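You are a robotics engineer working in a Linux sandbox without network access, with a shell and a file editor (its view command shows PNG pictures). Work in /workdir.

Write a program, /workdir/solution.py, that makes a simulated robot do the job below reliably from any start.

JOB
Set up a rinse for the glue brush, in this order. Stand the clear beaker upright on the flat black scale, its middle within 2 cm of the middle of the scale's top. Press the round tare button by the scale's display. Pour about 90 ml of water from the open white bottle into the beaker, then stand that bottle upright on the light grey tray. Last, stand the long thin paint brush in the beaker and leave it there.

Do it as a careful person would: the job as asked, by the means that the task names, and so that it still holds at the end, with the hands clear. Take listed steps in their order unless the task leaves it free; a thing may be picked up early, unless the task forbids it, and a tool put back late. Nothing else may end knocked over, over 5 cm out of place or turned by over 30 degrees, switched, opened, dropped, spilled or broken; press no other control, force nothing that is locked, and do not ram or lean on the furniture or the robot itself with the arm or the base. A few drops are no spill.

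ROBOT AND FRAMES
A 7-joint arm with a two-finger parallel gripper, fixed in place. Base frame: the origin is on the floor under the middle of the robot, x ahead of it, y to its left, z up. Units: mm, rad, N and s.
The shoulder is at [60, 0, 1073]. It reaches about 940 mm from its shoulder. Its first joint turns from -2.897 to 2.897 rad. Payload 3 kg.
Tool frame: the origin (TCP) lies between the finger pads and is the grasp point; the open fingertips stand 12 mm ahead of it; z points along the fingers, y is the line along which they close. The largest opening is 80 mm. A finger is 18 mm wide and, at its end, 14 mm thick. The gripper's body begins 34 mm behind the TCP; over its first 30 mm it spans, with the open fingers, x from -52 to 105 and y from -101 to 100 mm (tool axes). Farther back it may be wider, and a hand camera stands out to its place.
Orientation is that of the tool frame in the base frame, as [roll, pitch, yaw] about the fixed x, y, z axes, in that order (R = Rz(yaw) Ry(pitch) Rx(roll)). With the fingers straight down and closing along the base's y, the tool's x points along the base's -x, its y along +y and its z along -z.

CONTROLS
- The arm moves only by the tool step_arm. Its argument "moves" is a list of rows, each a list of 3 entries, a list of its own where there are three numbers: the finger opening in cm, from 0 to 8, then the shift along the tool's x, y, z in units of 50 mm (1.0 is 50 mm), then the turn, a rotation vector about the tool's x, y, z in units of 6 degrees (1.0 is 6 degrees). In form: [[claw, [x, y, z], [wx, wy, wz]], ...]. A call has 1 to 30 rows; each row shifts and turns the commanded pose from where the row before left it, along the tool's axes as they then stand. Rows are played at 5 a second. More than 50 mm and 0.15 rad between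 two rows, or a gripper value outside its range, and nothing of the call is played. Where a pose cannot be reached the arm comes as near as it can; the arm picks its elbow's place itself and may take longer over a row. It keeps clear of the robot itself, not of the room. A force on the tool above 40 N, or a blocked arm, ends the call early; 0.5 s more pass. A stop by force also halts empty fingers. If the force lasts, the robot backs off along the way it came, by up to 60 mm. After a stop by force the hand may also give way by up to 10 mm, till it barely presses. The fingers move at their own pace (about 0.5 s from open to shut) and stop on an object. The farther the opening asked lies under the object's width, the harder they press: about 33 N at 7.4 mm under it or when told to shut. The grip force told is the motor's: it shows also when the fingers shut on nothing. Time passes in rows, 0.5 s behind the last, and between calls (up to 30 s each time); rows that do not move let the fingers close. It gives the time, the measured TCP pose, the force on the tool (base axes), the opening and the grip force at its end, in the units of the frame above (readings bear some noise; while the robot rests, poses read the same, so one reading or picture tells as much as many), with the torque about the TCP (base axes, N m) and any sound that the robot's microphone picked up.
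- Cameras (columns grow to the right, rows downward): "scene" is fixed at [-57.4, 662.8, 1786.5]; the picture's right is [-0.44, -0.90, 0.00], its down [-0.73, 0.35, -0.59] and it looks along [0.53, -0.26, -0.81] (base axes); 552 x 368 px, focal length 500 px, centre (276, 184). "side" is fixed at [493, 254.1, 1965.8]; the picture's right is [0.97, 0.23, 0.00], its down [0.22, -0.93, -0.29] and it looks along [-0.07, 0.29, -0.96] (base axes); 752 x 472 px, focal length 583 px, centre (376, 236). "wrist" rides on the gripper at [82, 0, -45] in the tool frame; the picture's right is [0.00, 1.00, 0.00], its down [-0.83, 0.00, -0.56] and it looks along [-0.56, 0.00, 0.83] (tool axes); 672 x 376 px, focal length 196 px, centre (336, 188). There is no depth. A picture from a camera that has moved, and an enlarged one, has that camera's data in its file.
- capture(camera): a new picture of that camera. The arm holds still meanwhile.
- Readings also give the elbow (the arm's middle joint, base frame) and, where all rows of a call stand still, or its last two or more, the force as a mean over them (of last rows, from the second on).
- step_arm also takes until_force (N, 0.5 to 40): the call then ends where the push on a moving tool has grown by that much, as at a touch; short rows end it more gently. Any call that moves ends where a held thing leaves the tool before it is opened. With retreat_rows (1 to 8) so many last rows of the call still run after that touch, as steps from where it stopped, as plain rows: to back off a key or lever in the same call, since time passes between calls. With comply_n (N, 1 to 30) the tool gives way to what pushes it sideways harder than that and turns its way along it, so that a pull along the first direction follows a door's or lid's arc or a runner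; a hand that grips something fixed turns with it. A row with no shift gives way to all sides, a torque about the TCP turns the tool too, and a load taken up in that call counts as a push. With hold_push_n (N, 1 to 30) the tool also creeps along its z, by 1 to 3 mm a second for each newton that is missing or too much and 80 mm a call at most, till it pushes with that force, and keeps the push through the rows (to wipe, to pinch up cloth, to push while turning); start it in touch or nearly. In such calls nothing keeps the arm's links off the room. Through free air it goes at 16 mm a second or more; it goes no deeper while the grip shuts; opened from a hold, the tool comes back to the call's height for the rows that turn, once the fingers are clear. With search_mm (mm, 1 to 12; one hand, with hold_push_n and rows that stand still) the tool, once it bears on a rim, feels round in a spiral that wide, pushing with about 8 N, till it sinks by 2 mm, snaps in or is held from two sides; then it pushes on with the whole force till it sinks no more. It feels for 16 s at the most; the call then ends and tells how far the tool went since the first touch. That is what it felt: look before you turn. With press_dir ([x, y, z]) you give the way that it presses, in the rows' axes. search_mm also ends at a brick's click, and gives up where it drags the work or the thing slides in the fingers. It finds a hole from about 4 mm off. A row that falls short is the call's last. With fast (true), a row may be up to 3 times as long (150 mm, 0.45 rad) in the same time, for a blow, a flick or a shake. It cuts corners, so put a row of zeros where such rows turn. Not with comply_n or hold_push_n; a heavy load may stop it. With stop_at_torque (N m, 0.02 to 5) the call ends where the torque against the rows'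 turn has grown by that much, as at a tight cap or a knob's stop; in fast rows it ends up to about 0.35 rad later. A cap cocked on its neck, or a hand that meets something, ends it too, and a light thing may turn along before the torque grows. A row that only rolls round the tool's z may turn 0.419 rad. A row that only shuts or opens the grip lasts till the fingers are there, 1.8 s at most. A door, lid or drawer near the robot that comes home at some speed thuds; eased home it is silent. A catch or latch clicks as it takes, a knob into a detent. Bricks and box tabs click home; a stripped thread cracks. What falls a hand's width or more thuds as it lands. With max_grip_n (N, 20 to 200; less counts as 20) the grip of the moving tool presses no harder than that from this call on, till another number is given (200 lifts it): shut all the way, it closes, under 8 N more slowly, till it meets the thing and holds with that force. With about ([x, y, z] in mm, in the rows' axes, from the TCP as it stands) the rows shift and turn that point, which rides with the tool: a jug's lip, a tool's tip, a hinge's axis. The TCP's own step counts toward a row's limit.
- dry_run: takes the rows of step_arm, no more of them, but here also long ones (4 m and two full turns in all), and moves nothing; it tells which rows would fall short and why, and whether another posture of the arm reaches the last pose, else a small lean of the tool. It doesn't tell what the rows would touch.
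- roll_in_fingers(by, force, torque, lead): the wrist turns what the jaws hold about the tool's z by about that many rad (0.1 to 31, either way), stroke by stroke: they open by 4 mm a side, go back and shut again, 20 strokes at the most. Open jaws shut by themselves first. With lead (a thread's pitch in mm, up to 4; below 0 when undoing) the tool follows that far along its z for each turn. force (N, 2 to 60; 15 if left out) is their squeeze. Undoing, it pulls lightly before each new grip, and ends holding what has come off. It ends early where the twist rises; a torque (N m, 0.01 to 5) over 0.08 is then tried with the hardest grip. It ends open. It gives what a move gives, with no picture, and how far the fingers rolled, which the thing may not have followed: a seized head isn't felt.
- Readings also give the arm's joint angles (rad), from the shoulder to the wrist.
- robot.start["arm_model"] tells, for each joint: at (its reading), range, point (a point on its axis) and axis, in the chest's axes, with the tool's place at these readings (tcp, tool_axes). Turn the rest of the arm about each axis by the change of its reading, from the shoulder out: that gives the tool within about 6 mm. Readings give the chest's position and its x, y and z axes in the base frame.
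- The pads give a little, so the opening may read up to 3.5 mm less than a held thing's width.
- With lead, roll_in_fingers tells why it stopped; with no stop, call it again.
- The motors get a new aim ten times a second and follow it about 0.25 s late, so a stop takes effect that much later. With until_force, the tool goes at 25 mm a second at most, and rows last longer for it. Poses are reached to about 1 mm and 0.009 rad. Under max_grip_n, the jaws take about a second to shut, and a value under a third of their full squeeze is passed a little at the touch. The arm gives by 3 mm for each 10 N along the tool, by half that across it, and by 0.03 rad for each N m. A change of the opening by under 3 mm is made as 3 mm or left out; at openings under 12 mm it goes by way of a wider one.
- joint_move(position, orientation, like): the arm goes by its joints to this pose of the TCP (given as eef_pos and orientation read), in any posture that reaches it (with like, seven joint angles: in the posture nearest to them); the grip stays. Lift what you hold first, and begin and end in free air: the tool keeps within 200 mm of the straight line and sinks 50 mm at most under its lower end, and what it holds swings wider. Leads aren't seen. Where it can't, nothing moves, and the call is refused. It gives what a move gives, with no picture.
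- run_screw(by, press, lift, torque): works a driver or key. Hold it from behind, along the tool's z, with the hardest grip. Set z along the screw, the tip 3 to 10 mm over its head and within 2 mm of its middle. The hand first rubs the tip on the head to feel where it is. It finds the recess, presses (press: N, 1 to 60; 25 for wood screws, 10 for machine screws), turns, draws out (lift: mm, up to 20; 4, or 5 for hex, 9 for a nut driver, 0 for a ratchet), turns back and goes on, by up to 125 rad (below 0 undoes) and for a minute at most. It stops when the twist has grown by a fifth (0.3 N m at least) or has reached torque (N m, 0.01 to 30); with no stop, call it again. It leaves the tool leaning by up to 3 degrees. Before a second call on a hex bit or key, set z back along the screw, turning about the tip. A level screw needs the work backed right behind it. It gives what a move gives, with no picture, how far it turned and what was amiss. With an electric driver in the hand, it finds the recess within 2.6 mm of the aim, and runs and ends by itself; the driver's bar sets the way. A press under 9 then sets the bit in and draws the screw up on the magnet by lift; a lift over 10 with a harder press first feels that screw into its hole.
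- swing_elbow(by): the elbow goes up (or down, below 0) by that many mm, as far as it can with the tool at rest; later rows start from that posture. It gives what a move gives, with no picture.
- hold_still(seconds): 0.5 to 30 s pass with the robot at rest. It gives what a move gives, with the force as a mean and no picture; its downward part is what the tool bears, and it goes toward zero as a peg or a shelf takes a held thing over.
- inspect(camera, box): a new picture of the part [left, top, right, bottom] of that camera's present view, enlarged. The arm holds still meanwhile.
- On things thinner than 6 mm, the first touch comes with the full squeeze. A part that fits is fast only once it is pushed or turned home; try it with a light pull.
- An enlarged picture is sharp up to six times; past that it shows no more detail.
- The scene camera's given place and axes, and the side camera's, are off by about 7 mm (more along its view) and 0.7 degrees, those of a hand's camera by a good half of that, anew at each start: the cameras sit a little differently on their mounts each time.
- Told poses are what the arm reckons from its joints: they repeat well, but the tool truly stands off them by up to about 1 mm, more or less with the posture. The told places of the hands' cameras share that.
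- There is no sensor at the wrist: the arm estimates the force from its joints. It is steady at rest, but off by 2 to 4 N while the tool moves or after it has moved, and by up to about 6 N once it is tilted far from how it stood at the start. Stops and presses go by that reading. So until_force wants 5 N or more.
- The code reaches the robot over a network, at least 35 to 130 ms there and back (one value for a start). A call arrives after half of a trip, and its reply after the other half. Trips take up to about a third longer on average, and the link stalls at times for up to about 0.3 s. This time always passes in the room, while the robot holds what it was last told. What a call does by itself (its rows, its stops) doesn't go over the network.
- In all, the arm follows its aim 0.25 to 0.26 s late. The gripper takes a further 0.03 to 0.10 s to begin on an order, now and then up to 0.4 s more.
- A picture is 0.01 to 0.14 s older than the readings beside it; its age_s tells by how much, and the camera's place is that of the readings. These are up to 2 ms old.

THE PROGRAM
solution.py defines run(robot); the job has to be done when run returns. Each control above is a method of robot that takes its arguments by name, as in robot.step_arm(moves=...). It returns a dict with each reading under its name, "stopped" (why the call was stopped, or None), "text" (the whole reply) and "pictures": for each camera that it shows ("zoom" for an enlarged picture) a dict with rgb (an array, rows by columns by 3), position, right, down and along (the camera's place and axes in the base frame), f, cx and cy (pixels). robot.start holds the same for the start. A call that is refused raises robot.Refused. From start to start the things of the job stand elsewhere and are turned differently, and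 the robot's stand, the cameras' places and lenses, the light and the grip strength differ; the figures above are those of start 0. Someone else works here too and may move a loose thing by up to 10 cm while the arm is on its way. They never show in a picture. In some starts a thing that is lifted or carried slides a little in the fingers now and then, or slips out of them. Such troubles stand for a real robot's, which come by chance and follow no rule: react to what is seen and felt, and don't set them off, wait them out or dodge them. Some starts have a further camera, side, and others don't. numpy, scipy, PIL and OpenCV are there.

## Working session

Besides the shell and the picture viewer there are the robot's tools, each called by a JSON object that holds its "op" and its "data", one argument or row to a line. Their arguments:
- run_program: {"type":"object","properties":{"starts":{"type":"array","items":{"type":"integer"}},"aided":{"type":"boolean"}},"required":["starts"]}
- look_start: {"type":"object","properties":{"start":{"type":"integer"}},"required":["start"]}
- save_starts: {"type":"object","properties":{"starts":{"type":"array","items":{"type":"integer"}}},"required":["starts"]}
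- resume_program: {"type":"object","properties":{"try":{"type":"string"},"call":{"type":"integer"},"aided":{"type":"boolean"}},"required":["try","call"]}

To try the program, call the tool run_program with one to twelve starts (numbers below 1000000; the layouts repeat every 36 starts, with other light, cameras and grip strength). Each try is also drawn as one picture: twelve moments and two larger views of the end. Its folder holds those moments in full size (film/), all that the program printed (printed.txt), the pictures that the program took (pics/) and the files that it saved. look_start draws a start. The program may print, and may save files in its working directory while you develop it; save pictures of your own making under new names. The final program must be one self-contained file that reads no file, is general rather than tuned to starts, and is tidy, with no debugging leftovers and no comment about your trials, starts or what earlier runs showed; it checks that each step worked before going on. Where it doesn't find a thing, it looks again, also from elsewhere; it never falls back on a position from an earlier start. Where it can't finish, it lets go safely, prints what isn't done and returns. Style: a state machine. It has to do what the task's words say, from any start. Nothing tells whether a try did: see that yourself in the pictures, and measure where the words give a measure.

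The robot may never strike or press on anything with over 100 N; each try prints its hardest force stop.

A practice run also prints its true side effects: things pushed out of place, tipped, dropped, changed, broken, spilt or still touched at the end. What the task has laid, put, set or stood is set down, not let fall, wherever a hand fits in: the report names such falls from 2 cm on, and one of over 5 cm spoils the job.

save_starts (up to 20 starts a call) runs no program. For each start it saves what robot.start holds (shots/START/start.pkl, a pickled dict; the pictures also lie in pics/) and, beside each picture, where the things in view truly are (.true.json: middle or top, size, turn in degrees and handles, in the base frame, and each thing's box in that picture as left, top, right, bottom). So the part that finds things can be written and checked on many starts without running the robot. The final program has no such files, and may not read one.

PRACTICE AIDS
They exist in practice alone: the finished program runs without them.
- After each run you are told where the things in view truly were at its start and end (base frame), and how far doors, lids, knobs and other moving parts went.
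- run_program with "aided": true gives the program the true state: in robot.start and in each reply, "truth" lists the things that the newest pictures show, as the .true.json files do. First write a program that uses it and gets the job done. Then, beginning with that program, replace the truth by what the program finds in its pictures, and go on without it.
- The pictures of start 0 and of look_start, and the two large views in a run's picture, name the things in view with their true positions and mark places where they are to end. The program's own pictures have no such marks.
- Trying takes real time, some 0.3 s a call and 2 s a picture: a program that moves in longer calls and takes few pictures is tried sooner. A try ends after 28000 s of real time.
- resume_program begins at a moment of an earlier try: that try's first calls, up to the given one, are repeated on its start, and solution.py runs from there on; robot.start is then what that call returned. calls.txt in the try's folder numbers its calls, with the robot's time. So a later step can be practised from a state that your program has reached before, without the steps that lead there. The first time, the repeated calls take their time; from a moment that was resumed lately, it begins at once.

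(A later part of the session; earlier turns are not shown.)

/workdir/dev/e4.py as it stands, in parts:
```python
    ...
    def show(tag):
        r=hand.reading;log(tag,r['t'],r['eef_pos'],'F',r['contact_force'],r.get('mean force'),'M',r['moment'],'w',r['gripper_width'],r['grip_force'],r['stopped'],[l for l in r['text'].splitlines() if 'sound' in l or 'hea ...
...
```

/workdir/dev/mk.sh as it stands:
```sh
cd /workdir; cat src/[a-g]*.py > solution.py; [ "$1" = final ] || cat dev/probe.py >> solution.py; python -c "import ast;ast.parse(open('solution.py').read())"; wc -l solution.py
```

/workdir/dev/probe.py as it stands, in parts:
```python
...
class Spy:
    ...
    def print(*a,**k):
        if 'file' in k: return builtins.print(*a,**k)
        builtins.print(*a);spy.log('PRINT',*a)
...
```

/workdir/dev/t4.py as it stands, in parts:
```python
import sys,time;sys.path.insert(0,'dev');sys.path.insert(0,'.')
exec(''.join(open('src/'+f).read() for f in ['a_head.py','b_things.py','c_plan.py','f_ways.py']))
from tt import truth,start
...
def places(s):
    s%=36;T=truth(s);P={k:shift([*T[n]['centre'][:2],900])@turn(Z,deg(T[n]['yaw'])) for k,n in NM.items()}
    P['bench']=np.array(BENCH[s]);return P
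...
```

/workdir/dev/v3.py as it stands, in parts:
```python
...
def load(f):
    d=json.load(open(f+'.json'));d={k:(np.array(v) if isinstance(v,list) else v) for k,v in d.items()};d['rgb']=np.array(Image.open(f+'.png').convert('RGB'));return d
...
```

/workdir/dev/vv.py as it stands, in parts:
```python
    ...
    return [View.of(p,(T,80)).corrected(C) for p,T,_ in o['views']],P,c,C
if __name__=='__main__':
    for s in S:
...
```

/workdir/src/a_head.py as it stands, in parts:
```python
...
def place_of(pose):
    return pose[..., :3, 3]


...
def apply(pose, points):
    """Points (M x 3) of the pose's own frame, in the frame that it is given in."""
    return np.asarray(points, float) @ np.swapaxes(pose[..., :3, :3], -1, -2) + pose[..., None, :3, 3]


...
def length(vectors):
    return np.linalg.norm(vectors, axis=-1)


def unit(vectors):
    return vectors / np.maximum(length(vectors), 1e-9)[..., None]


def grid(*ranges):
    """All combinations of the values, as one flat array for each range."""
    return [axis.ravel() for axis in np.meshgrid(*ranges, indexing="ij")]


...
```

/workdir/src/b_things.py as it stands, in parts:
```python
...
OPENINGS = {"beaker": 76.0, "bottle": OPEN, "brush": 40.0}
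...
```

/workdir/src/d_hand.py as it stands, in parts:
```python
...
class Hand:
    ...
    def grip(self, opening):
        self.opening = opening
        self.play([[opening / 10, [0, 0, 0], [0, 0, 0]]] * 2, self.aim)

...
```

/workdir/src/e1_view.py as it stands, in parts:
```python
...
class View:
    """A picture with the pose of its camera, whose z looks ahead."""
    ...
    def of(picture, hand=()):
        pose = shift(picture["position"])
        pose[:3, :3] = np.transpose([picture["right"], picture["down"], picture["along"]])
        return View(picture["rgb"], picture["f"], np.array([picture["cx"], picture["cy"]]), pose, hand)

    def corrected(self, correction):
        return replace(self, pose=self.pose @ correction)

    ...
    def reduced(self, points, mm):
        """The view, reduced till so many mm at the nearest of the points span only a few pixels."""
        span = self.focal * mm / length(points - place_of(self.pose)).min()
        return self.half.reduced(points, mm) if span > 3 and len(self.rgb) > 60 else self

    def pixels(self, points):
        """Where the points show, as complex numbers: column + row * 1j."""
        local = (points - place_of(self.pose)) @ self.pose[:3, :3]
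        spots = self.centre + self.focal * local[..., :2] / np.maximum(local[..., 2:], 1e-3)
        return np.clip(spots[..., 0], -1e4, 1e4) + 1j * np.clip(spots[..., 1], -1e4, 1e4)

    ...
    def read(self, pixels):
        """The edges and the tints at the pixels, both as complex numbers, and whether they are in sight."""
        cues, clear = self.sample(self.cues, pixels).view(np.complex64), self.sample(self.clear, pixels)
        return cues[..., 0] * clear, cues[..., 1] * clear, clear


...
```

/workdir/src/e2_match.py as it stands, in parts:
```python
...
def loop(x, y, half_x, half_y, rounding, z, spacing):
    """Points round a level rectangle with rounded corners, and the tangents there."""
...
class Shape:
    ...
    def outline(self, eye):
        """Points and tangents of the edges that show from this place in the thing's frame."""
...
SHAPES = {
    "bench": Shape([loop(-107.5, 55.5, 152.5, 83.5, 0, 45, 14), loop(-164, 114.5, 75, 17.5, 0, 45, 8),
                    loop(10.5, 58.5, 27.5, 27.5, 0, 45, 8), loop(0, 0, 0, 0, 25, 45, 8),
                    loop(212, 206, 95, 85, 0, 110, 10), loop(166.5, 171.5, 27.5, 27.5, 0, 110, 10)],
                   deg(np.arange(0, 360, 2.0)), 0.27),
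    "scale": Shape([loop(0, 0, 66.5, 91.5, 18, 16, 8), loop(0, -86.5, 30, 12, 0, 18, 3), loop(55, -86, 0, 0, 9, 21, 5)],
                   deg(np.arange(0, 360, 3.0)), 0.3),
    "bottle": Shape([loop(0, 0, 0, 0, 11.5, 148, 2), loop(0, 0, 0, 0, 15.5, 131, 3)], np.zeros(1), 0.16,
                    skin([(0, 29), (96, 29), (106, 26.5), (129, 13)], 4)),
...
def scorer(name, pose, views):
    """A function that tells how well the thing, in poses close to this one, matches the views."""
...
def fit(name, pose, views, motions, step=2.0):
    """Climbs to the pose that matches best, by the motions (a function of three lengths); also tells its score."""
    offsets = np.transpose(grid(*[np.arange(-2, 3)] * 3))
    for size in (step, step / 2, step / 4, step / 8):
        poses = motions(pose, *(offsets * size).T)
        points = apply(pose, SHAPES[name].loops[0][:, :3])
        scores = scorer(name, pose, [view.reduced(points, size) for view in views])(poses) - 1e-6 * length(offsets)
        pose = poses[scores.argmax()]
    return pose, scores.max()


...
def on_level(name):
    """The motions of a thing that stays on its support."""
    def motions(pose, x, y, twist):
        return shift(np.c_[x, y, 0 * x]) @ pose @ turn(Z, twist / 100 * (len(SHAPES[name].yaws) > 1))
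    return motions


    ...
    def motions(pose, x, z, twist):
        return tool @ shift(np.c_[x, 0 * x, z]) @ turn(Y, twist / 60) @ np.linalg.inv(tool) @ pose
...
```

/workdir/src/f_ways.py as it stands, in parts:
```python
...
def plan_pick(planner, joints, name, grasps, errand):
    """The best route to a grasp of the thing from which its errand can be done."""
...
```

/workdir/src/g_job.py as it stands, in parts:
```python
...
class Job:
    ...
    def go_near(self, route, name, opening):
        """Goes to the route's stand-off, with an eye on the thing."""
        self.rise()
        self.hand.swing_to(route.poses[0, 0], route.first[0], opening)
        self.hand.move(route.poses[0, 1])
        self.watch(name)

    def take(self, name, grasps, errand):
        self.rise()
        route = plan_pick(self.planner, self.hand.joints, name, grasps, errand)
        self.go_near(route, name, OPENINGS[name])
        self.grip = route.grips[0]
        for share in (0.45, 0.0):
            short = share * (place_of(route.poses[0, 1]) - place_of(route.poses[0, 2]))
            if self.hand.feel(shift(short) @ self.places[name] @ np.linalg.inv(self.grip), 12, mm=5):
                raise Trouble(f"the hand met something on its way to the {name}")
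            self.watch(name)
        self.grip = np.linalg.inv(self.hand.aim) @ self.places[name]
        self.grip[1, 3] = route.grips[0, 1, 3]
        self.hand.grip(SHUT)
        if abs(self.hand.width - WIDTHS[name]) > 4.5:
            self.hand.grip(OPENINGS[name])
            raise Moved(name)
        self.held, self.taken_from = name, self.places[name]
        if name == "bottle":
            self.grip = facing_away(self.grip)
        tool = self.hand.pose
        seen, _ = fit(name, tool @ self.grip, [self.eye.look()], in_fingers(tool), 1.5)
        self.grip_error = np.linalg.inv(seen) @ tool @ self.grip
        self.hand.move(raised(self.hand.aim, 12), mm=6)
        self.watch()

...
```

```bash
cd /workdir; python - <<'E'
s=open('src/g_job.py').read()
s=s.replace("""        route = plan_pick(self.planner, self.hand.joints, name, grasps, errand)
        self.go_near(route, name, OPENINGS[name])
        self.grip = route.grips[0]
""","""        route = plan_pick(self.planner, self.hand.joints, name, grasps, errand)
        self.grip = np.linalg.inv(route.poses[0, 2]) @ self.places[name]
        self.go_near(route, name, OPENINGS[name])
""")
s=s.replace("""        self.grip = np.linalg.inv(self.hand.aim) @ self.places[name]
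        self.grip[1, 3] = route.grips[0, 1, 3]
""","""        self.grip = np.linalg.inv(self.hand.aim) @ self.places[name]
        self.grip[1, 3] = 0
""")
open('src/g_job.py','w').write(s)
E
sh dev/mk.sh
```

```text
1455 solution.py
```

{"op": "run_program", "data": {
  "starts": [4],
  "aided": true
}}

```text
start 4: the program ran to its end; ended at 320 s after 153 calls; force stops 0; side effects: none; picture: runs/012_start4/film.png
truly, at the start (base frame, mm): beaker middle [582.0, 453.0, 938.0], turned -14.0 degrees; bench scale middle [702.0, 291.0, 909.0], turned -62.0 degrees; bench scale tare button middle [653.0, 201.0, 919.0], slid to -0.0 (shut 0.0, open 2.0); rinse water bottle middle [433.0, 252.0, 974.0], turned -142.0 degrees; parts tray middle [185.0, 484.0, 905.0], turned 95.0 degrees; small paint brush middle [71.0, 644.0, 905.0], turned 0.0 degrees; lid middle [552.0, 127.0, 908.0], turned -45.0 degrees
truly, at the end (base frame, mm): beaker middle [702.0, 291.0, 956.0], turned -34.0 degrees; bench scale middle [702.0, 291.0, 909.0], turned -62.0 degrees; bench scale tare button middle [653.0, 201.0, 919.0], slid to -0.0 (shut 0.0, open 2.0); rinse water bottle middle [433.0, 252.0, 974.0], turned -142.0 degrees; parts tray middle [185.0, 484.0, 905.0], turned 95.0 degrees; small paint brush middle [71.0, 644.0, 905.0], turned 0.0 degrees; lid middle [552.0, 127.0, 908.0], turned -45.0 degrees
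truly, parts that move: bench scale tare button slides from 0 (shut) to 2 (open) mm: -0 at the start, -0 to 1.4 on the way, -0 at the end; purple start button slides from 0 (shut) to 3 (open) mm: -0 at the start, -0 to -0 on the way, -0 at the end; cure time dial turns from 0 (shut) to 110 (open) degrees: 0 at the start, 0 to 0 on the way, 0 at the end; curing drawer slides from 0 (shut) to 115 (open) mm: 0 at the start, 0 to 0 on the way, 0 at the end; red emergency stop button slides from 0 (shut) to 6 (open) mm: 0 at the start, 0 to 0 on the way, 0 at the end; main switch turns from 0 (shut) to 90 (open) degrees: 90 at the start, 90 to 90 on the way, 90 at the end; conveyor switch turns from 0 (shut) to 70 (open) degrees: 0 at the start, 0 to 0 on the way, 0 at the end; blue reset button slides from 0 (shut) to 3 (open) mm: -0 at the start, -0 to -0 on the way, -0 at the end
take_bottle: the bottle isn't where it was
take_bottle: the bottle isn't where it was
take_bottle: the bottle isn't where it was
take_bottle: the bottle isn't where it was
take_bottle: the bottle isn't where it was
take_bottle: the bottle isn't where it was
not done: the water, the bottle on the tray, the brush in the beaker
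```

```bash
cd /workdir; sed -n '/take_bottle/,$p' runs/012_start4/log.txt | cut -c1-220 | head -24; python - <<'E'
import pickle,cv2,numpy as np
P=pickle.load(open('runs/012_start4/out.pkl','rb'))
for p in P:
    if p['state']=='take_bottle': print(p['n'],p['tool'][:3,3].round(1),p['width'])
E
sed -n 50,62p runs/012_start4/calls.txt
```

```text
[48 114s] STATE take_bottle cpu 84
[53 124s]   watch bottle [0.51] [0.51, 0.15, 0.13] bottle [1.4 1.3]
[55 128s]   watch bottle [0.39] [0.38, 0.15, 0.1] bottle [1.4 1.3]
[57 131s]   watch bottle [0.07] [0.09, 0.08, 0.07] bottle [1.4 1.3]
[57 131s] PRINT take_bottle: the bottle isn't where it was
[57 131s] STATE recover cpu 89
[68 144s]   locate scale True [0.67, 0.32, 0.22, 0.19]
[68 144s]   locate tray True [0.43, 0.29, 0.27, 0.25]
[68 144s]   locate bottle True [0.49, 0.12, 0.11, 0.08]
[68 144s]   locate brush True [0.23, 0.13, 0.11, 0.08]
[68 144s]   locate beaker True [0.42, 0.19, 0.16, 0.15]
[68 144s]   errs beaker [1.9 0. ] scale [1.2 0. ] 0.0 bottle [0.9 0.8] tray [-0.3  1.8] -0.1 brush [ 0.7 -4.5] 3.3 corr [-0.8 -1.  -8.5]
[68 144s] STATE take_bottle cpu 98
[72 160s]   watch bottle [0.42] [0.42, 0.16, 0.13] bottle [0.9 0.8]
[74 164s]   watch bottle [0.42] [0.42, 0.16, 0.09] bottle [0.9 0.8]
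[76 167s]   watch bottle [0.08] [0.13, 0.09, 0.08] bottle [0.9 0.8]
[76 167s] PRINT take_bottle: the bottle isn't where it was
[76 167s] STATE recover cpu 102
[87 182s]   locate scale True [0.67, 0.32, 0.26, 0.21]
[87 182s]   locate tray True [0.44, 0.28, 0.27, 0.25]
[87 182s]   locate bottle True [0.5, 0.12, 0.11, 0.1]
[87 182s]   locate brush True [0.22, 0.14, 0.11, 0.09]
[87 182s]   locate beaker True [0.43, 0.18, 0.17, 0.16]
[87 182s]   errs beaker [1.7 0.3] scale [0.9 0. ] 0.0 bottle [0.9 1. ] tray [-0.1  1.8] -0.1 brush [ 0.9 -5. ] 3.7 corr [-0.8 -1.  -8.5]
53 [ 369.5  329.8 1039.3] 80.2
55 [ 403.3  288.9 1008.7] 80.2
57 [430.  256.8 983.8] 80.2
72 [ 509.6  188.7 1040.3] 80.2
74 [ 469.3  222.5 1010.8] 80.2
76 [436.5 249.8 986. ] 80.2
91 [ 510.2  188.8 1040.2] 80.2
93 [ 470.   222.8 1009.4] 80.2
95 [437.  250.1 984.3] 80.2
110 [ 510.   188.3 1039.8] 80.2
112 [ 470.   222.4 1009.8] 80.2
114 [437.3 250.  984.4] 80.2
129 [ 510.7  188.8 1040.8] 80.2
131 [ 470.   222.8 1010.6] 80.2
133 [437.6 249.7 985.1] 80.2
148 [ 510.8  188.5 1040.5] 80.2
150 [ 470.   222.3 1010.7] 80.2
152 [437.6 250.3 985.3] 80.2
50 120.4 s joint_move
51 121.8 s step_arm
52 123.5 s step_arm
53 123.6 s capture
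54 127.5 s step_arm
55 127.5 s capture
56 130.7 s step_arm
57 130.7 s capture
58 132.2 s step_arm
59 134.4 s step_arm
60 136.2 s joint_move
61 137.1 s step_arm
62 137.2 s capture
```

```bash
cd /workdir; cat > dev/show.py <<'E'
"""show.py run n1 n2 ...: wrist pictures with the believed outlines drawn"""
import sys,pickle
exec(''.join(open('src/'+f).read() for f in ['a_head.py','b_things.py','c_plan.py','e1_view.py','e2_match.py','e3_display.py','f_ways.py']))
np.set_printoptions(precision=2,suppress=True,linewidth=200)
NM={'beaker':'beaker','scale':'bench scale','bottle':'rinse water bottle','tray':'parts tray','brush':'small paint brush'}
def load(run):
    import glob
    return pickle.load(open(glob.glob(f'runs/{run}*/out.pkl')[0],'rb'))
def view(p,corr=True):
    pic=dict(p['pic'],rgb=cv2.imdecode(p['pic']['rgb'],1))
    v=View.of(pic,(p['tool'],p['width']) if p['kind']=='wrist' else ())
    return v.corrected(p['corr']) if corr and p['cam']=='wrist' else v
def draw(v,things,k=1.5):
    im=cv2.resize(v.rgb,None,fx=k,fy=k,interpolation=cv2.INTER_CUBIC)
    for name,pose,col in things:
        o=SHAPES[name].outline(place_of(np.linalg.inv(pose)@v.pose))
        for q in v.pixels(apply(pose,o[:,:3])): cv2.circle(im,(int(q.real*k),int(q.imag*k)),1,col,-1)
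    return im
def sheet(ims,cols=2,fn='dev/out.png'):
    h,w=ims[0].shape[:2];ims=[cv2.resize(i,(w,h)) for i in ims]
    while len(ims)%cols: ims.append(ims[0]*0)
    Image=__import__('PIL.Image').Image
    Image.fromarray(np.vstack([np.hstack(ims[i:i+cols]) for i in range(0,len(ims),cols)])).save(fn)
if __name__=='__main__':
    P=load(sys.argv[1]);ims=[]
    for n in map(int,sys.argv[2:]):
        p=[q for q in P if q['n']==n][0];v=view(p)
        th=[(k,T,(0,255,0)) for k,T in p['places'].items() if k not in(p['held'],'bench')]
        if p['held']: th.append((p['held'],p['tool']@p['grip']@np.linalg.inv(p['gerr']),(255,0,0)))
        im=draw(v,th,1.0 if len(sys.argv)>4 else 1.3);cv2.putText(im,str(n),(5,20),0,.7,(255,255,0),2);ims.append(im)
    sheet(ims,min(2,len(ims)))
E
python dev/show.py 012_start4 53 55 57 76
```

```text
(no output)
```

View /workdir/dev/out.png

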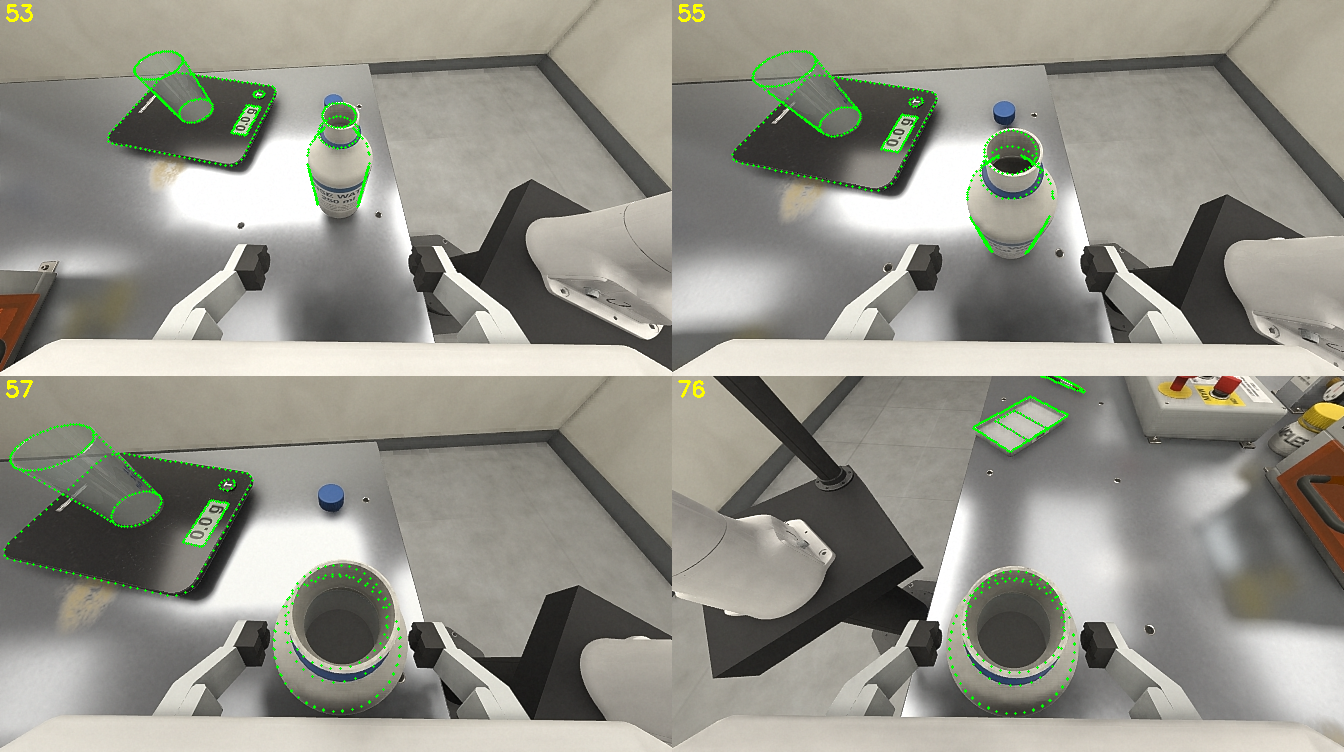

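```bash
cd /workdir; cat > dev/b1.py <<'E'
exec(open('dev/show.py').read().split("if __name__")[0])
P=load('012_start4');ims=[]
for n in (53,55,57,74):
    p=[q for q in P if q['n']==n][0];v=view(p)
    B=p['places']['bottle']
    # rectify on the vertical plane through the axis, facing the camera
    d=place_of(v.pose)-place_of(B);d[2]=0;d=unit(d) if length(d)>10 else -unit(v.pose[:3,2]*[1,1,0]);s=np.cross(Z,d)
    c=v.pixels(place_of(B)+135*Z);r=v.focal*32/length(place_of(B)+135*Z-place_of(v.pose));r=min(r,100)
    M=np.array([[300/r,0,300-(c.real-.5)*300/r],[0,300/r,300-(c.imag-.5)*300/r]])
    im=cv2.warpAffine(v.rgb,M,(600,600),flags=cv2.INTER_CUBIC)
    for rad,z,col in ((12.5,148,(255,0,0)),(10.5,148,(255,255,0)),(15,126,(0,255,0)),(15,121,(0,255,255))):
        for q in v.pixels(apply(B,loop(0,0,0,0,rad,z,2)[:,:3])):
            x,y=M@[q.real-.5,q.imag-.5,1];cv2.circle(im,(int(x),int(y)),2,col,-1)
    ims.append(im)
sheet(ims,2)
E
python dev/b1.py
```

```text
(no output)
```

View /workdir/dev/out.png

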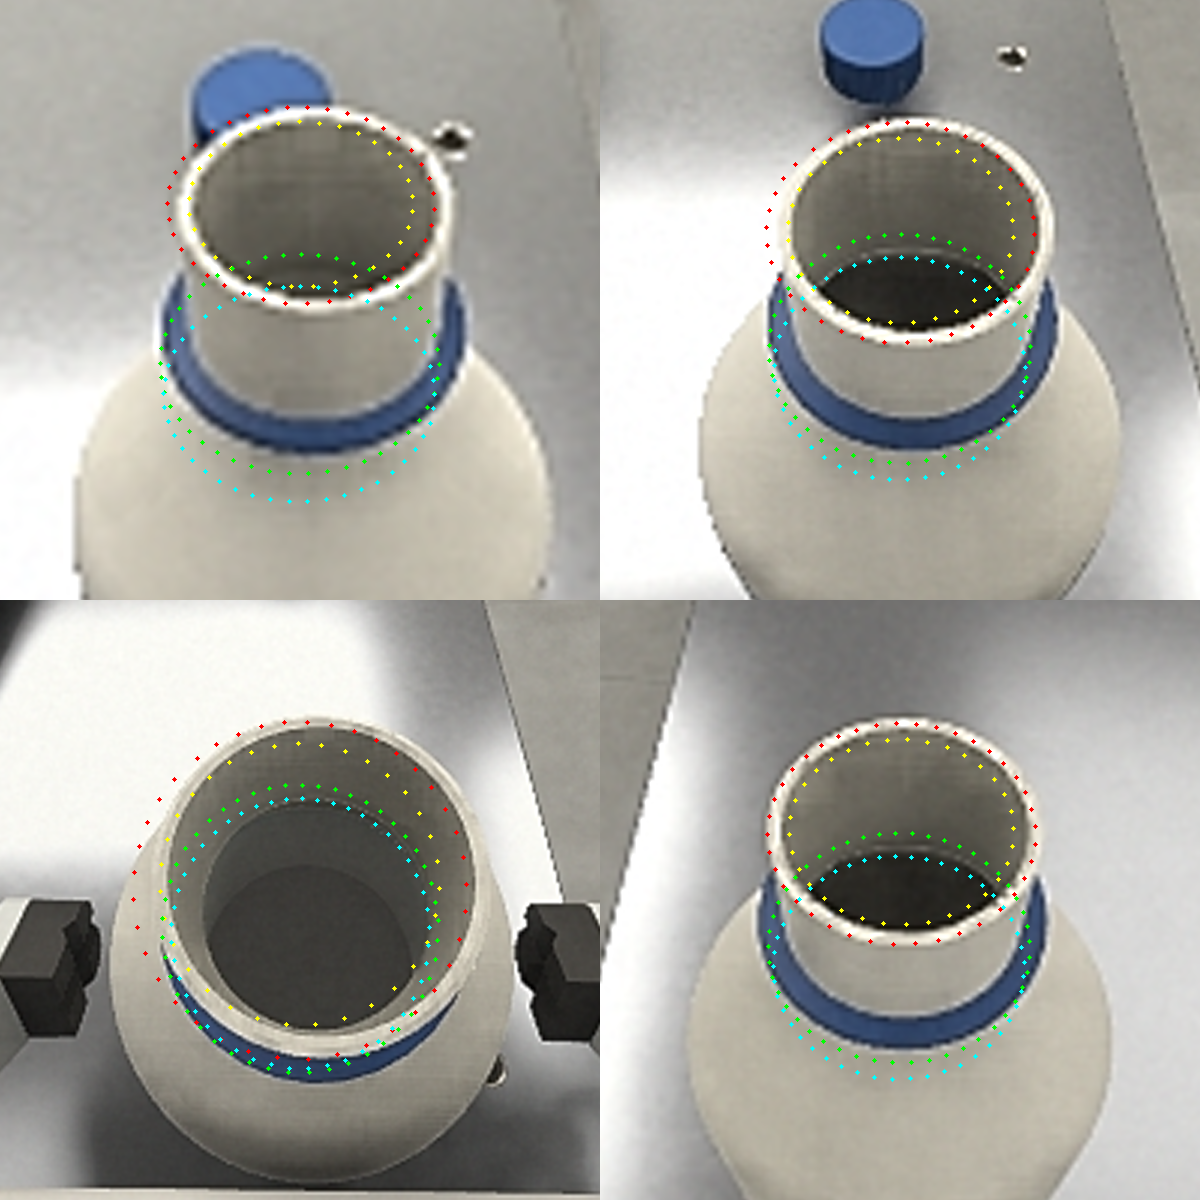

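```bash
cd /workdir; cat > dev/b2.py <<'E'
exec(open('dev/show.py').read().split("if __name__")[0])
P=load('012_start4')
def fit2(name, pose, views, motions, step=2.0, floor=1.0):
    offsets = np.transpose(grid(*[np.arange(-2, 3)] * 3))
    for size in (step, step / 2, step / 4, step / 8):
        poses = motions(pose, *(offsets * size).T)
        points = apply(pose, SHAPES[name].loops[0][:, :3])
        scores = scorer(name, pose, [view.reduced(points, max(size,floor)) for view in views])(poses) - 1e-6 * length(offsets)
        pose = poses[scores.argmax()]
    return pose, scores.max()
for lab,loops in (('old',SHAPES['bottle'].loops),('rim',[loop(0,0,0,0,11.4,148,2)]),('rim+col',[loop(0,0,0,0,11.4,148,2),loop(0,0,0,0,15.2,130,5)])):
  SHAPES['bottle'].loops=loops
  for floor in (0,0.5,1,2):
    o=[]
    for n in (53,55,57,72,74,76,95):
        p=[q for q in P if q['n']==n][0];v=view(p);B=p['places']['bottle']
        T,s=fit2('bottle',B,[v],on_level('bottle'),2,floor)
        o.append(f"{s:.2f} {np.round(place_of(T)[:2]-[433,252],1)}")
    print(lab,floor,*o)
E
python dev/b2.py
```

```text
old 0 0.51 [-0.3  1. ] 0.39 [-0.6  1. ] 0.07 [ 0.4 -0.2] 0.42 [2.4 0.8] 0.42 [1.7 0.5] 0.08 [0.9 1. ] 0.09 [0.9 1.3]
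old 0.5 0.51 [-0.3  1. ] 0.39 [-0.6  1. ] 0.07 [ 0.4 -0.2] 0.42 [2.4 0.8] 0.42 [1.7 0.5] 0.08 [0.9 1. ] 0.09 [0.9 1.3]
old 1 0.51 [-0.3  1. ] 0.39 [-0.6  1. ] 0.18 [-0.1  1. ] 0.42 [2.4 0.8] 0.42 [1.7 0.5] 0.12 [-0.1  2. ] 0.12 [0.2 2. ]
old 2 0.51 [-0.3  1. ] 0.42 [0.4 0.3] 0.32 [ 1.4 -1.2] 0.42 [2.4 0.8] 0.38 [1.7 1. ] 0.24 [-0.1  1.8] 0.24 [-0.1  2. ]
rim 0 0.53 [-0.6  1. ] 0.39 [-0.8  1.3] 0.18 [-1.1  2.3] 0.44 [2.4 0.8] 0.43 [1.9 0.3] 0.14 [ 2.9 -0.7] 0.11 [-0.6 -0.5]
rim 0.5 0.53 [-0.6  1. ] 0.39 [-0.8  1.3] 0.18 [-1.1  2.3] 0.44 [2.4 0.8] 0.43 [1.9 0.3] 0.14 [ 2.9 -0.7] 0.11 [-0.6 -0.5]
rim 1 0.53 [-0.6  1. ] 0.39 [-0.8  1.3] 0.22 [-0.3  1.3] 0.44 [2.4 0.8] 0.43 [1.9 0.3] 0.14 [1.4 0. ] 0.14 [0.7 1.5]
rim 2 0.53 [-0.6  1. ] 0.44 [0.4 0.3] 0.33 [ 0.7 -0.2] 0.44 [2.4 0.8] 0.39 [1.7 1. ] 0.26 [0.4 1. ] 0.28 [0.4 1.5]
rim+col 0 0.52 [-0.3  1. ] 0.38 [-0.6  1. ] 0.16 [-1.1  2.3] 0.42 [2.4 0.8] 0.43 [1.7 0.5] 0.07 [ 2.4 -0.7] 0.06 [2.2 0.3]
rim+col 0.5 0.52 [-0.3  1. ] 0.38 [-0.6  1. ] 0.16 [-1.1  2.3] 0.42 [2.4 0.8] 0.43 [1.7 0.5] 0.07 [ 2.4 -0.7] 0.06 [2.2 0.3]
rim+col 1 0.52 [-0.3  1. ] 0.38 [-0.6  1. ] 0.20 [-0.3  1.3] 0.42 [2.4 0.8] 0.43 [1.7 0.5] 0.13 [1.4 0. ] 0.12 [0.7 1.5]
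rim+col 2 0.52 [-0.3  1. ] 0.42 [0.4 0.3] 0.31 [ 1.2 -0.7] 0.42 [2.4 0.8] 0.38 [1.7 0.8] 0.24 [0.2 1.5] 0.25 [0.4 1.8]
```

```bash
cd /workdir; python - <<'E'
s=open('src/e2_match.py').read()
s=s.replace("[loop(0, 0, 0, 0, 11.5, 148, 2), loop(0, 0, 0, 0, 15.5, 131, 3)]","[loop(0, 0, 0, 0, 11.4, 148, 2), loop(0, 0, 0, 0, 15.2, 130, 5)]")
s=s.replace("[view.reduced(points, size) for view in views]","[view.reduced(points, max(size, 2)) for view in views]")
open('src/e2_match.py','w').write(s)
E
sh dev/mk.sh
```

```text
1455 solution.py
```

{"op": "run_program", "data": {
  "starts": [4],
  "aided": true
}}

```text
start 4: the program ran to its end; ended at 265 s after 122 calls; force stops 0; side effects: beaker tipped; picture: runs/013_start4/film.png
truly, at the start (base frame, mm): beaker middle [582.0, 453.0, 938.0], turned -14.0 degrees; bench scale middle [702.0, 291.0, 909.0], turned -62.0 degrees; bench scale tare button middle [653.0, 201.0, 919.0], slid to -0.0 (shut 0.0, open 2.0); rinse water bottle middle [433.0, 252.0, 974.0], turned -142.0 degrees; parts tray middle [185.0, 484.0, 905.0], turned 95.0 degrees; small paint brush middle [71.0, 644.0, 905.0], turned 0.0 degrees; lid middle [552.0, 127.0, 908.0], turned -45.0 degrees
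truly, at the end (base frame, mm): beaker middle [635.0, 507.0, 929.0], turned 112.0 degrees; bench scale middle [702.0, 291.0, 909.0], turned -62.0 degrees; bench scale tare button middle [653.0, 201.0, 919.0], slid to -0.0 (shut 0.0, open 2.0); rinse water bottle middle [433.0, 252.0, 974.0], turned -142.0 degrees; parts tray middle [185.0, 484.0, 905.0], turned 95.0 degrees; small paint brush middle [71.0, 644.0, 905.0], turned 0.0 degrees; lid middle [552.0, 127.0, 908.0], turned -45.0 degrees
truly, parts that move: bench scale tare button slides from 0 (shut) to 2 (open) mm: -0 at the start, -0 to -0 on the way, -0 at the end; purple start button slides from 0 (shut) to 3 (open) mm: -0 at the start, -0 to -0 on the way, -0 at the end; cure time dial turns from 0 (shut) to 110 (open) degrees: 0 at the start, 0 to 0 on the way, 0 at the end; curing drawer slides from 0 (shut) to 115 (open) mm: 0 at the start, 0 to 0 on the way, 0 at the end; red emergency stop button slides from 0 (shut) to 6 (open) mm: 0 at the start, 0 to 0 on the way, 0 at the end; main switch turns from 0 (shut) to 90 (open) degrees: 90 at the start, 90 to 90 on the way, 90 at the end; conveyor switch turns from 0 (shut) to 70 (open) degrees: 0 at the start, 0 to 0 on the way, 0 at the end; blue reset button slides from 0 (shut) to 3 (open) mm: -0 at the start, -0 to -0 on the way, -0 at the end
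place_beaker: the arm stopped short (stopped in row 6: the held thing left the tool; the commanded pose is now the measured one)
take_beaker: the beaker isn't where it was
take_beaker: the beaker isn't where it was
take_beaker: the beaker isn't where it was
take_beaker: the beaker isn't where it was
take_beaker: the beaker isn't where it was
take_beaker: the beaker isn't where it was
not done: the beaker on the scale, the tare, the water, the bottle on the tray, the brush in the beaker
```

```bash
cd /workdir; sed -n '/take_bottle/,$p' runs/013_start4/log.txt | cut -c1-200 | head -90
```

```text
(no output)
```

```bash
cd /workdir; cut -c1-230 runs/013_start4/log.txt | sed -n 10,42p
```

```text
[18 37s]   errs beaker [-0.2  0.9] scale [1.  0.2] 0.1 bottle [1.8 1.2] tray [0.5 0.7] -0.1 brush [ 0.5 -1.8] 1.6 corr [-0.8 -0.9 -8.7]
[18 37s] STATE take_beaker cpu 62
[22 71s]   watch beaker [0.28] [0.28, 0.14, 0.13] beaker [-0.2  0.9]
[24 76s]   watch beaker [0.33] [0.33, 0.17, 0.14] beaker [-0.2  0.9]
[26 79s]   watch beaker [0.27] [0.27, 0.1, 0.09] beaker [-0.2  0.9]
[30 83s]   watch held 0.31 err [ 0.1  0.2 -0.6] tilt 0.1/0
[30 83s] STATE place_beaker cpu 69
[31 85s] STOP step_arm stopped in row 6: the held thing left the tool; the commanded pose is now the measured one [649.6, 362.8, 1022.5] [-0.8, 0.0, -0.3] 0.0
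[31 85s] PRINT place_beaker: the arm stopped short (stopped in row 6: the held thing left the tool; the commanded pose is now the measured one)
[31 85s] STATE recover cpu 70
[42 98s]   locate scale True [0.72, 0.35, 0.27, 0.2]
[42 98s]   locate tray True [0.39, 0.28, 0.24, 0.23]
[42 98s]   locate bottle True [0.51, 0.16, 0.11, 0.09]
[42 98s]   locate brush False [0.08, 0.07, 0.06]
[42 98s]   locate beaker True [0.23, 0.21, 0.19, 0.16]
[42 98s]   errs beaker [-254.1 -352.4] scale [0.8 0.4] 0.3 bottle [2.8 1.4] tray [-0.5  1.9] -0.7 brush [ 0.5 -1.8] 1.6 corr [-0.8 -0.9 -8.7]
[42 98s] STATE take_beaker cpu 79
[46 115s]   watch beaker [0.03] [0.26, 0.18, 0.17] beaker [-254.1 -352.4]
[46 115s] PRINT take_beaker: the beaker isn't where it was
[46 115s] STATE recover cpu 83
[57 128s]   locate scale True [0.69, 0.32, 0.29, 0.26]
[57 128s]   locate tray True [0.46, 0.32, 0.29, 0.28]
[57 128s]   locate bottle True [0.5, 0.11, 0.1, 0.09]
[57 128s]   locate brush True [0.17, 0.13, 0.09, 0.07]
[57 128s]   locate beaker False [0.15, 0.14, 0.13, 0.11]
[57 128s]   errs beaker [-254.1 -352.4] scale [1.3 0.4] 0.1 bottle [0.  0.7] tray [0.3 2.7] 0.4 brush [  2.3 -11.1] 6.9 corr [-0.8 -0.9 -8.7]
[57 128s] STATE take_beaker cpu 91
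[61 143s]   watch beaker [0.07] [0.35, 0.34, 0.33] beaker [-254.1 -352.4]
[61 143s] PRINT take_beaker: the beaker isn't where it was
[61 143s] STATE recover cpu 95
[72 158s]   locate scale True [0.69, 0.32, 0.29, 0.26]
[72 158s]   locate tray True [0.46, 0.31, 0.29, 0.28]
[72 158s]   locate bottle True [0.49, 0.12, 0.09, 0.08]
```

View /workdir/runs/013_start4/film.png

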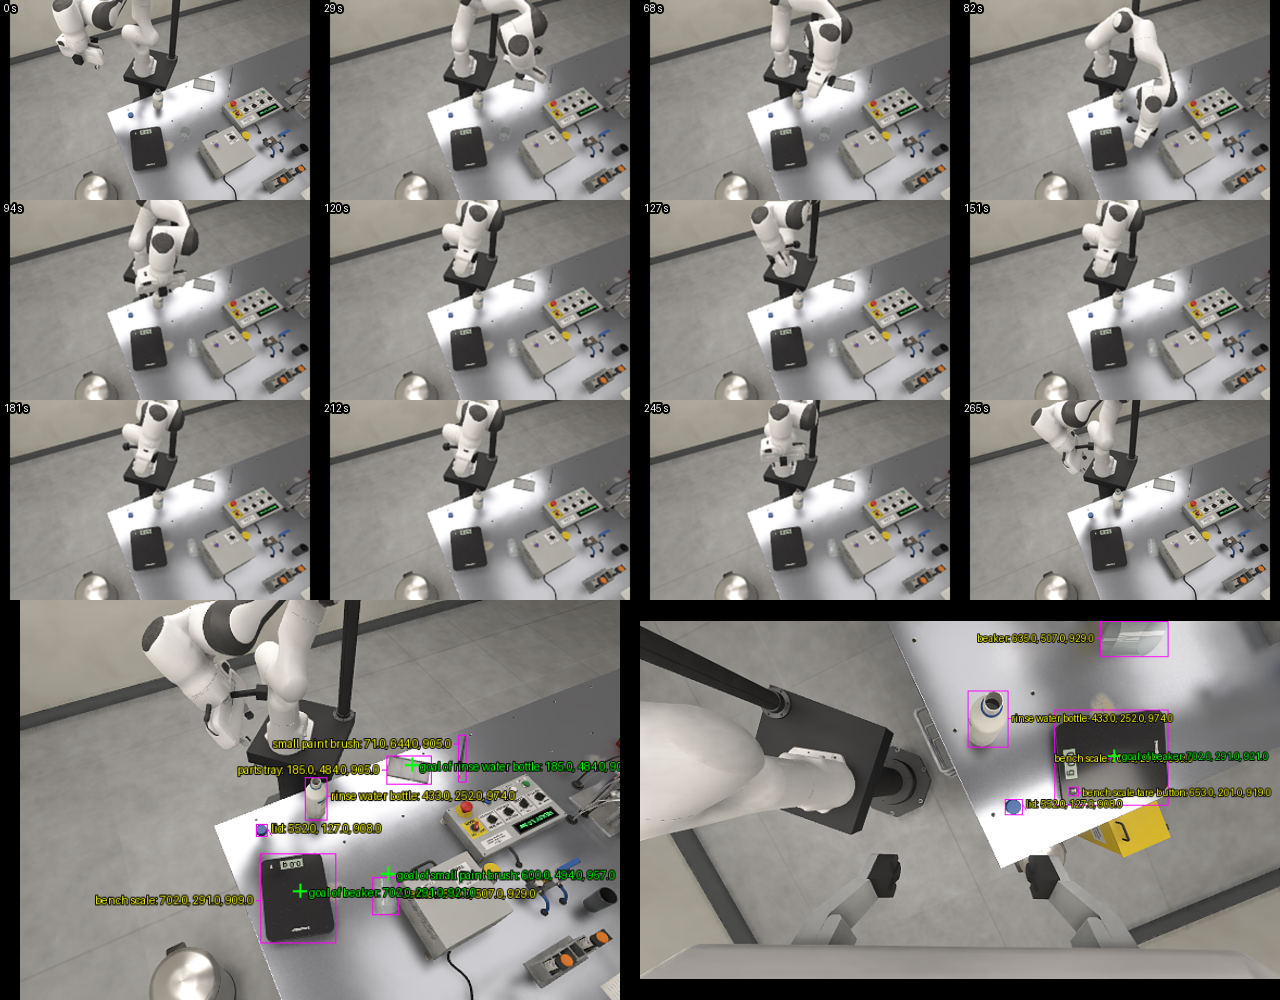

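```bash
cd /workdir; cat > dev/b3.py <<'E'
exec(open('dev/show.py').read().split("if __name__")[0])
for r in ('011_start4','012_start4','013_start4'):
    P=load(r)
    for p in P:
        if 26<=p['n']<=36 and p['kind']=='wrist':
            T=p['tool'];print(r,p['n'],place_of(T),f"h{np.degrees(np.arctan2(T[0,1],-T[1,1])):.0f} t{np.degrees(np.arctan2(T[2,0],-T[2,2])):.0f}",p['width'],p['T']['beaker']['centre'],p['T']['beaker']['tilt'])
E
python dev/b3.py; sed -n 26,34p runs/013_start4/calls.txt; sed -n 26,34p runs/012_start4/calls.txt; python dev/show.py 013_start4 28 30 36 39
```

```text
011_start4 26 [581.5 453.9 951.8] h-100 t0 76.0 [582.0, 453.0, 938.0] 0
011_start4 28 [581.4 453.9 952. ] h-100 t0 57.8 [581.0, 453.0, 938.0] 0
011_start4 30 [581.3 454.6 963.6] h-100 t0 57.8 [581.0, 454.0, 949.0] 0
011_start4 32 [ 702.1  291.9 1021.2] h-120 t-0 57.8 [702.0, 291.0, 1007.0] 0
011_start4 34 [702.1 291.8 983.3] h-120 t0 57.8 [702.0, 291.0, 969.0] 0
012_start4 26 [581.4 454.9 953.5] h-80 t-0 76.0 [582.0, 453.0, 938.0] 0
012_start4 28 [581.4 454.9 953.1] h-80 t-0 57.8 [582.0, 453.0, 938.0] 0
012_start4 30 [581.1 454.7 964.2] h-80 t-0 57.8 [581.0, 453.0, 949.0] 0
012_start4 32 [ 702.5  292.4 1020.9] h-100 t-0 57.8 [703.0, 291.0, 1006.0] 0
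012_start4 34 [703.6 296.2 985.5] h-100 t6 57.8 [703.0, 293.0, 970.0] 6
013_start4 26 [582.2 453.3 952.3] h-100 t0 76.0 [582.0, 453.0, 938.0] 0
013_start4 28 [582.  453.4 952.5] h-100 t0 57.8 [582.0, 453.0, 938.0] 0
013_start4 30 [582.1 453.2 963.9] h-100 t0 57.8 [582.0, 453.0, 949.0] 0
013_start4 36 [ 553.7  303.6 1209.8] h-79 t15 79.8 [635.0, 507.0, 929.0] 88
26 79.3 s capture
27 81.7 s step_arm
28 81.8 s capture
29 82.9 s step_arm
30 82.9 s capture
31 85.3 s step_arm
32 86.7 s step_arm
33 88.7 s step_arm
34 90.2 s joint_move
26 81.9 s capture
27 84.7 s step_arm
28 84.8 s capture
29 85.9 s step_arm
30 86.0 s capture
31 88.8 s step_arm
32 88.9 s capture
33 91.5 s step_arm
34 91.6 s capture
```

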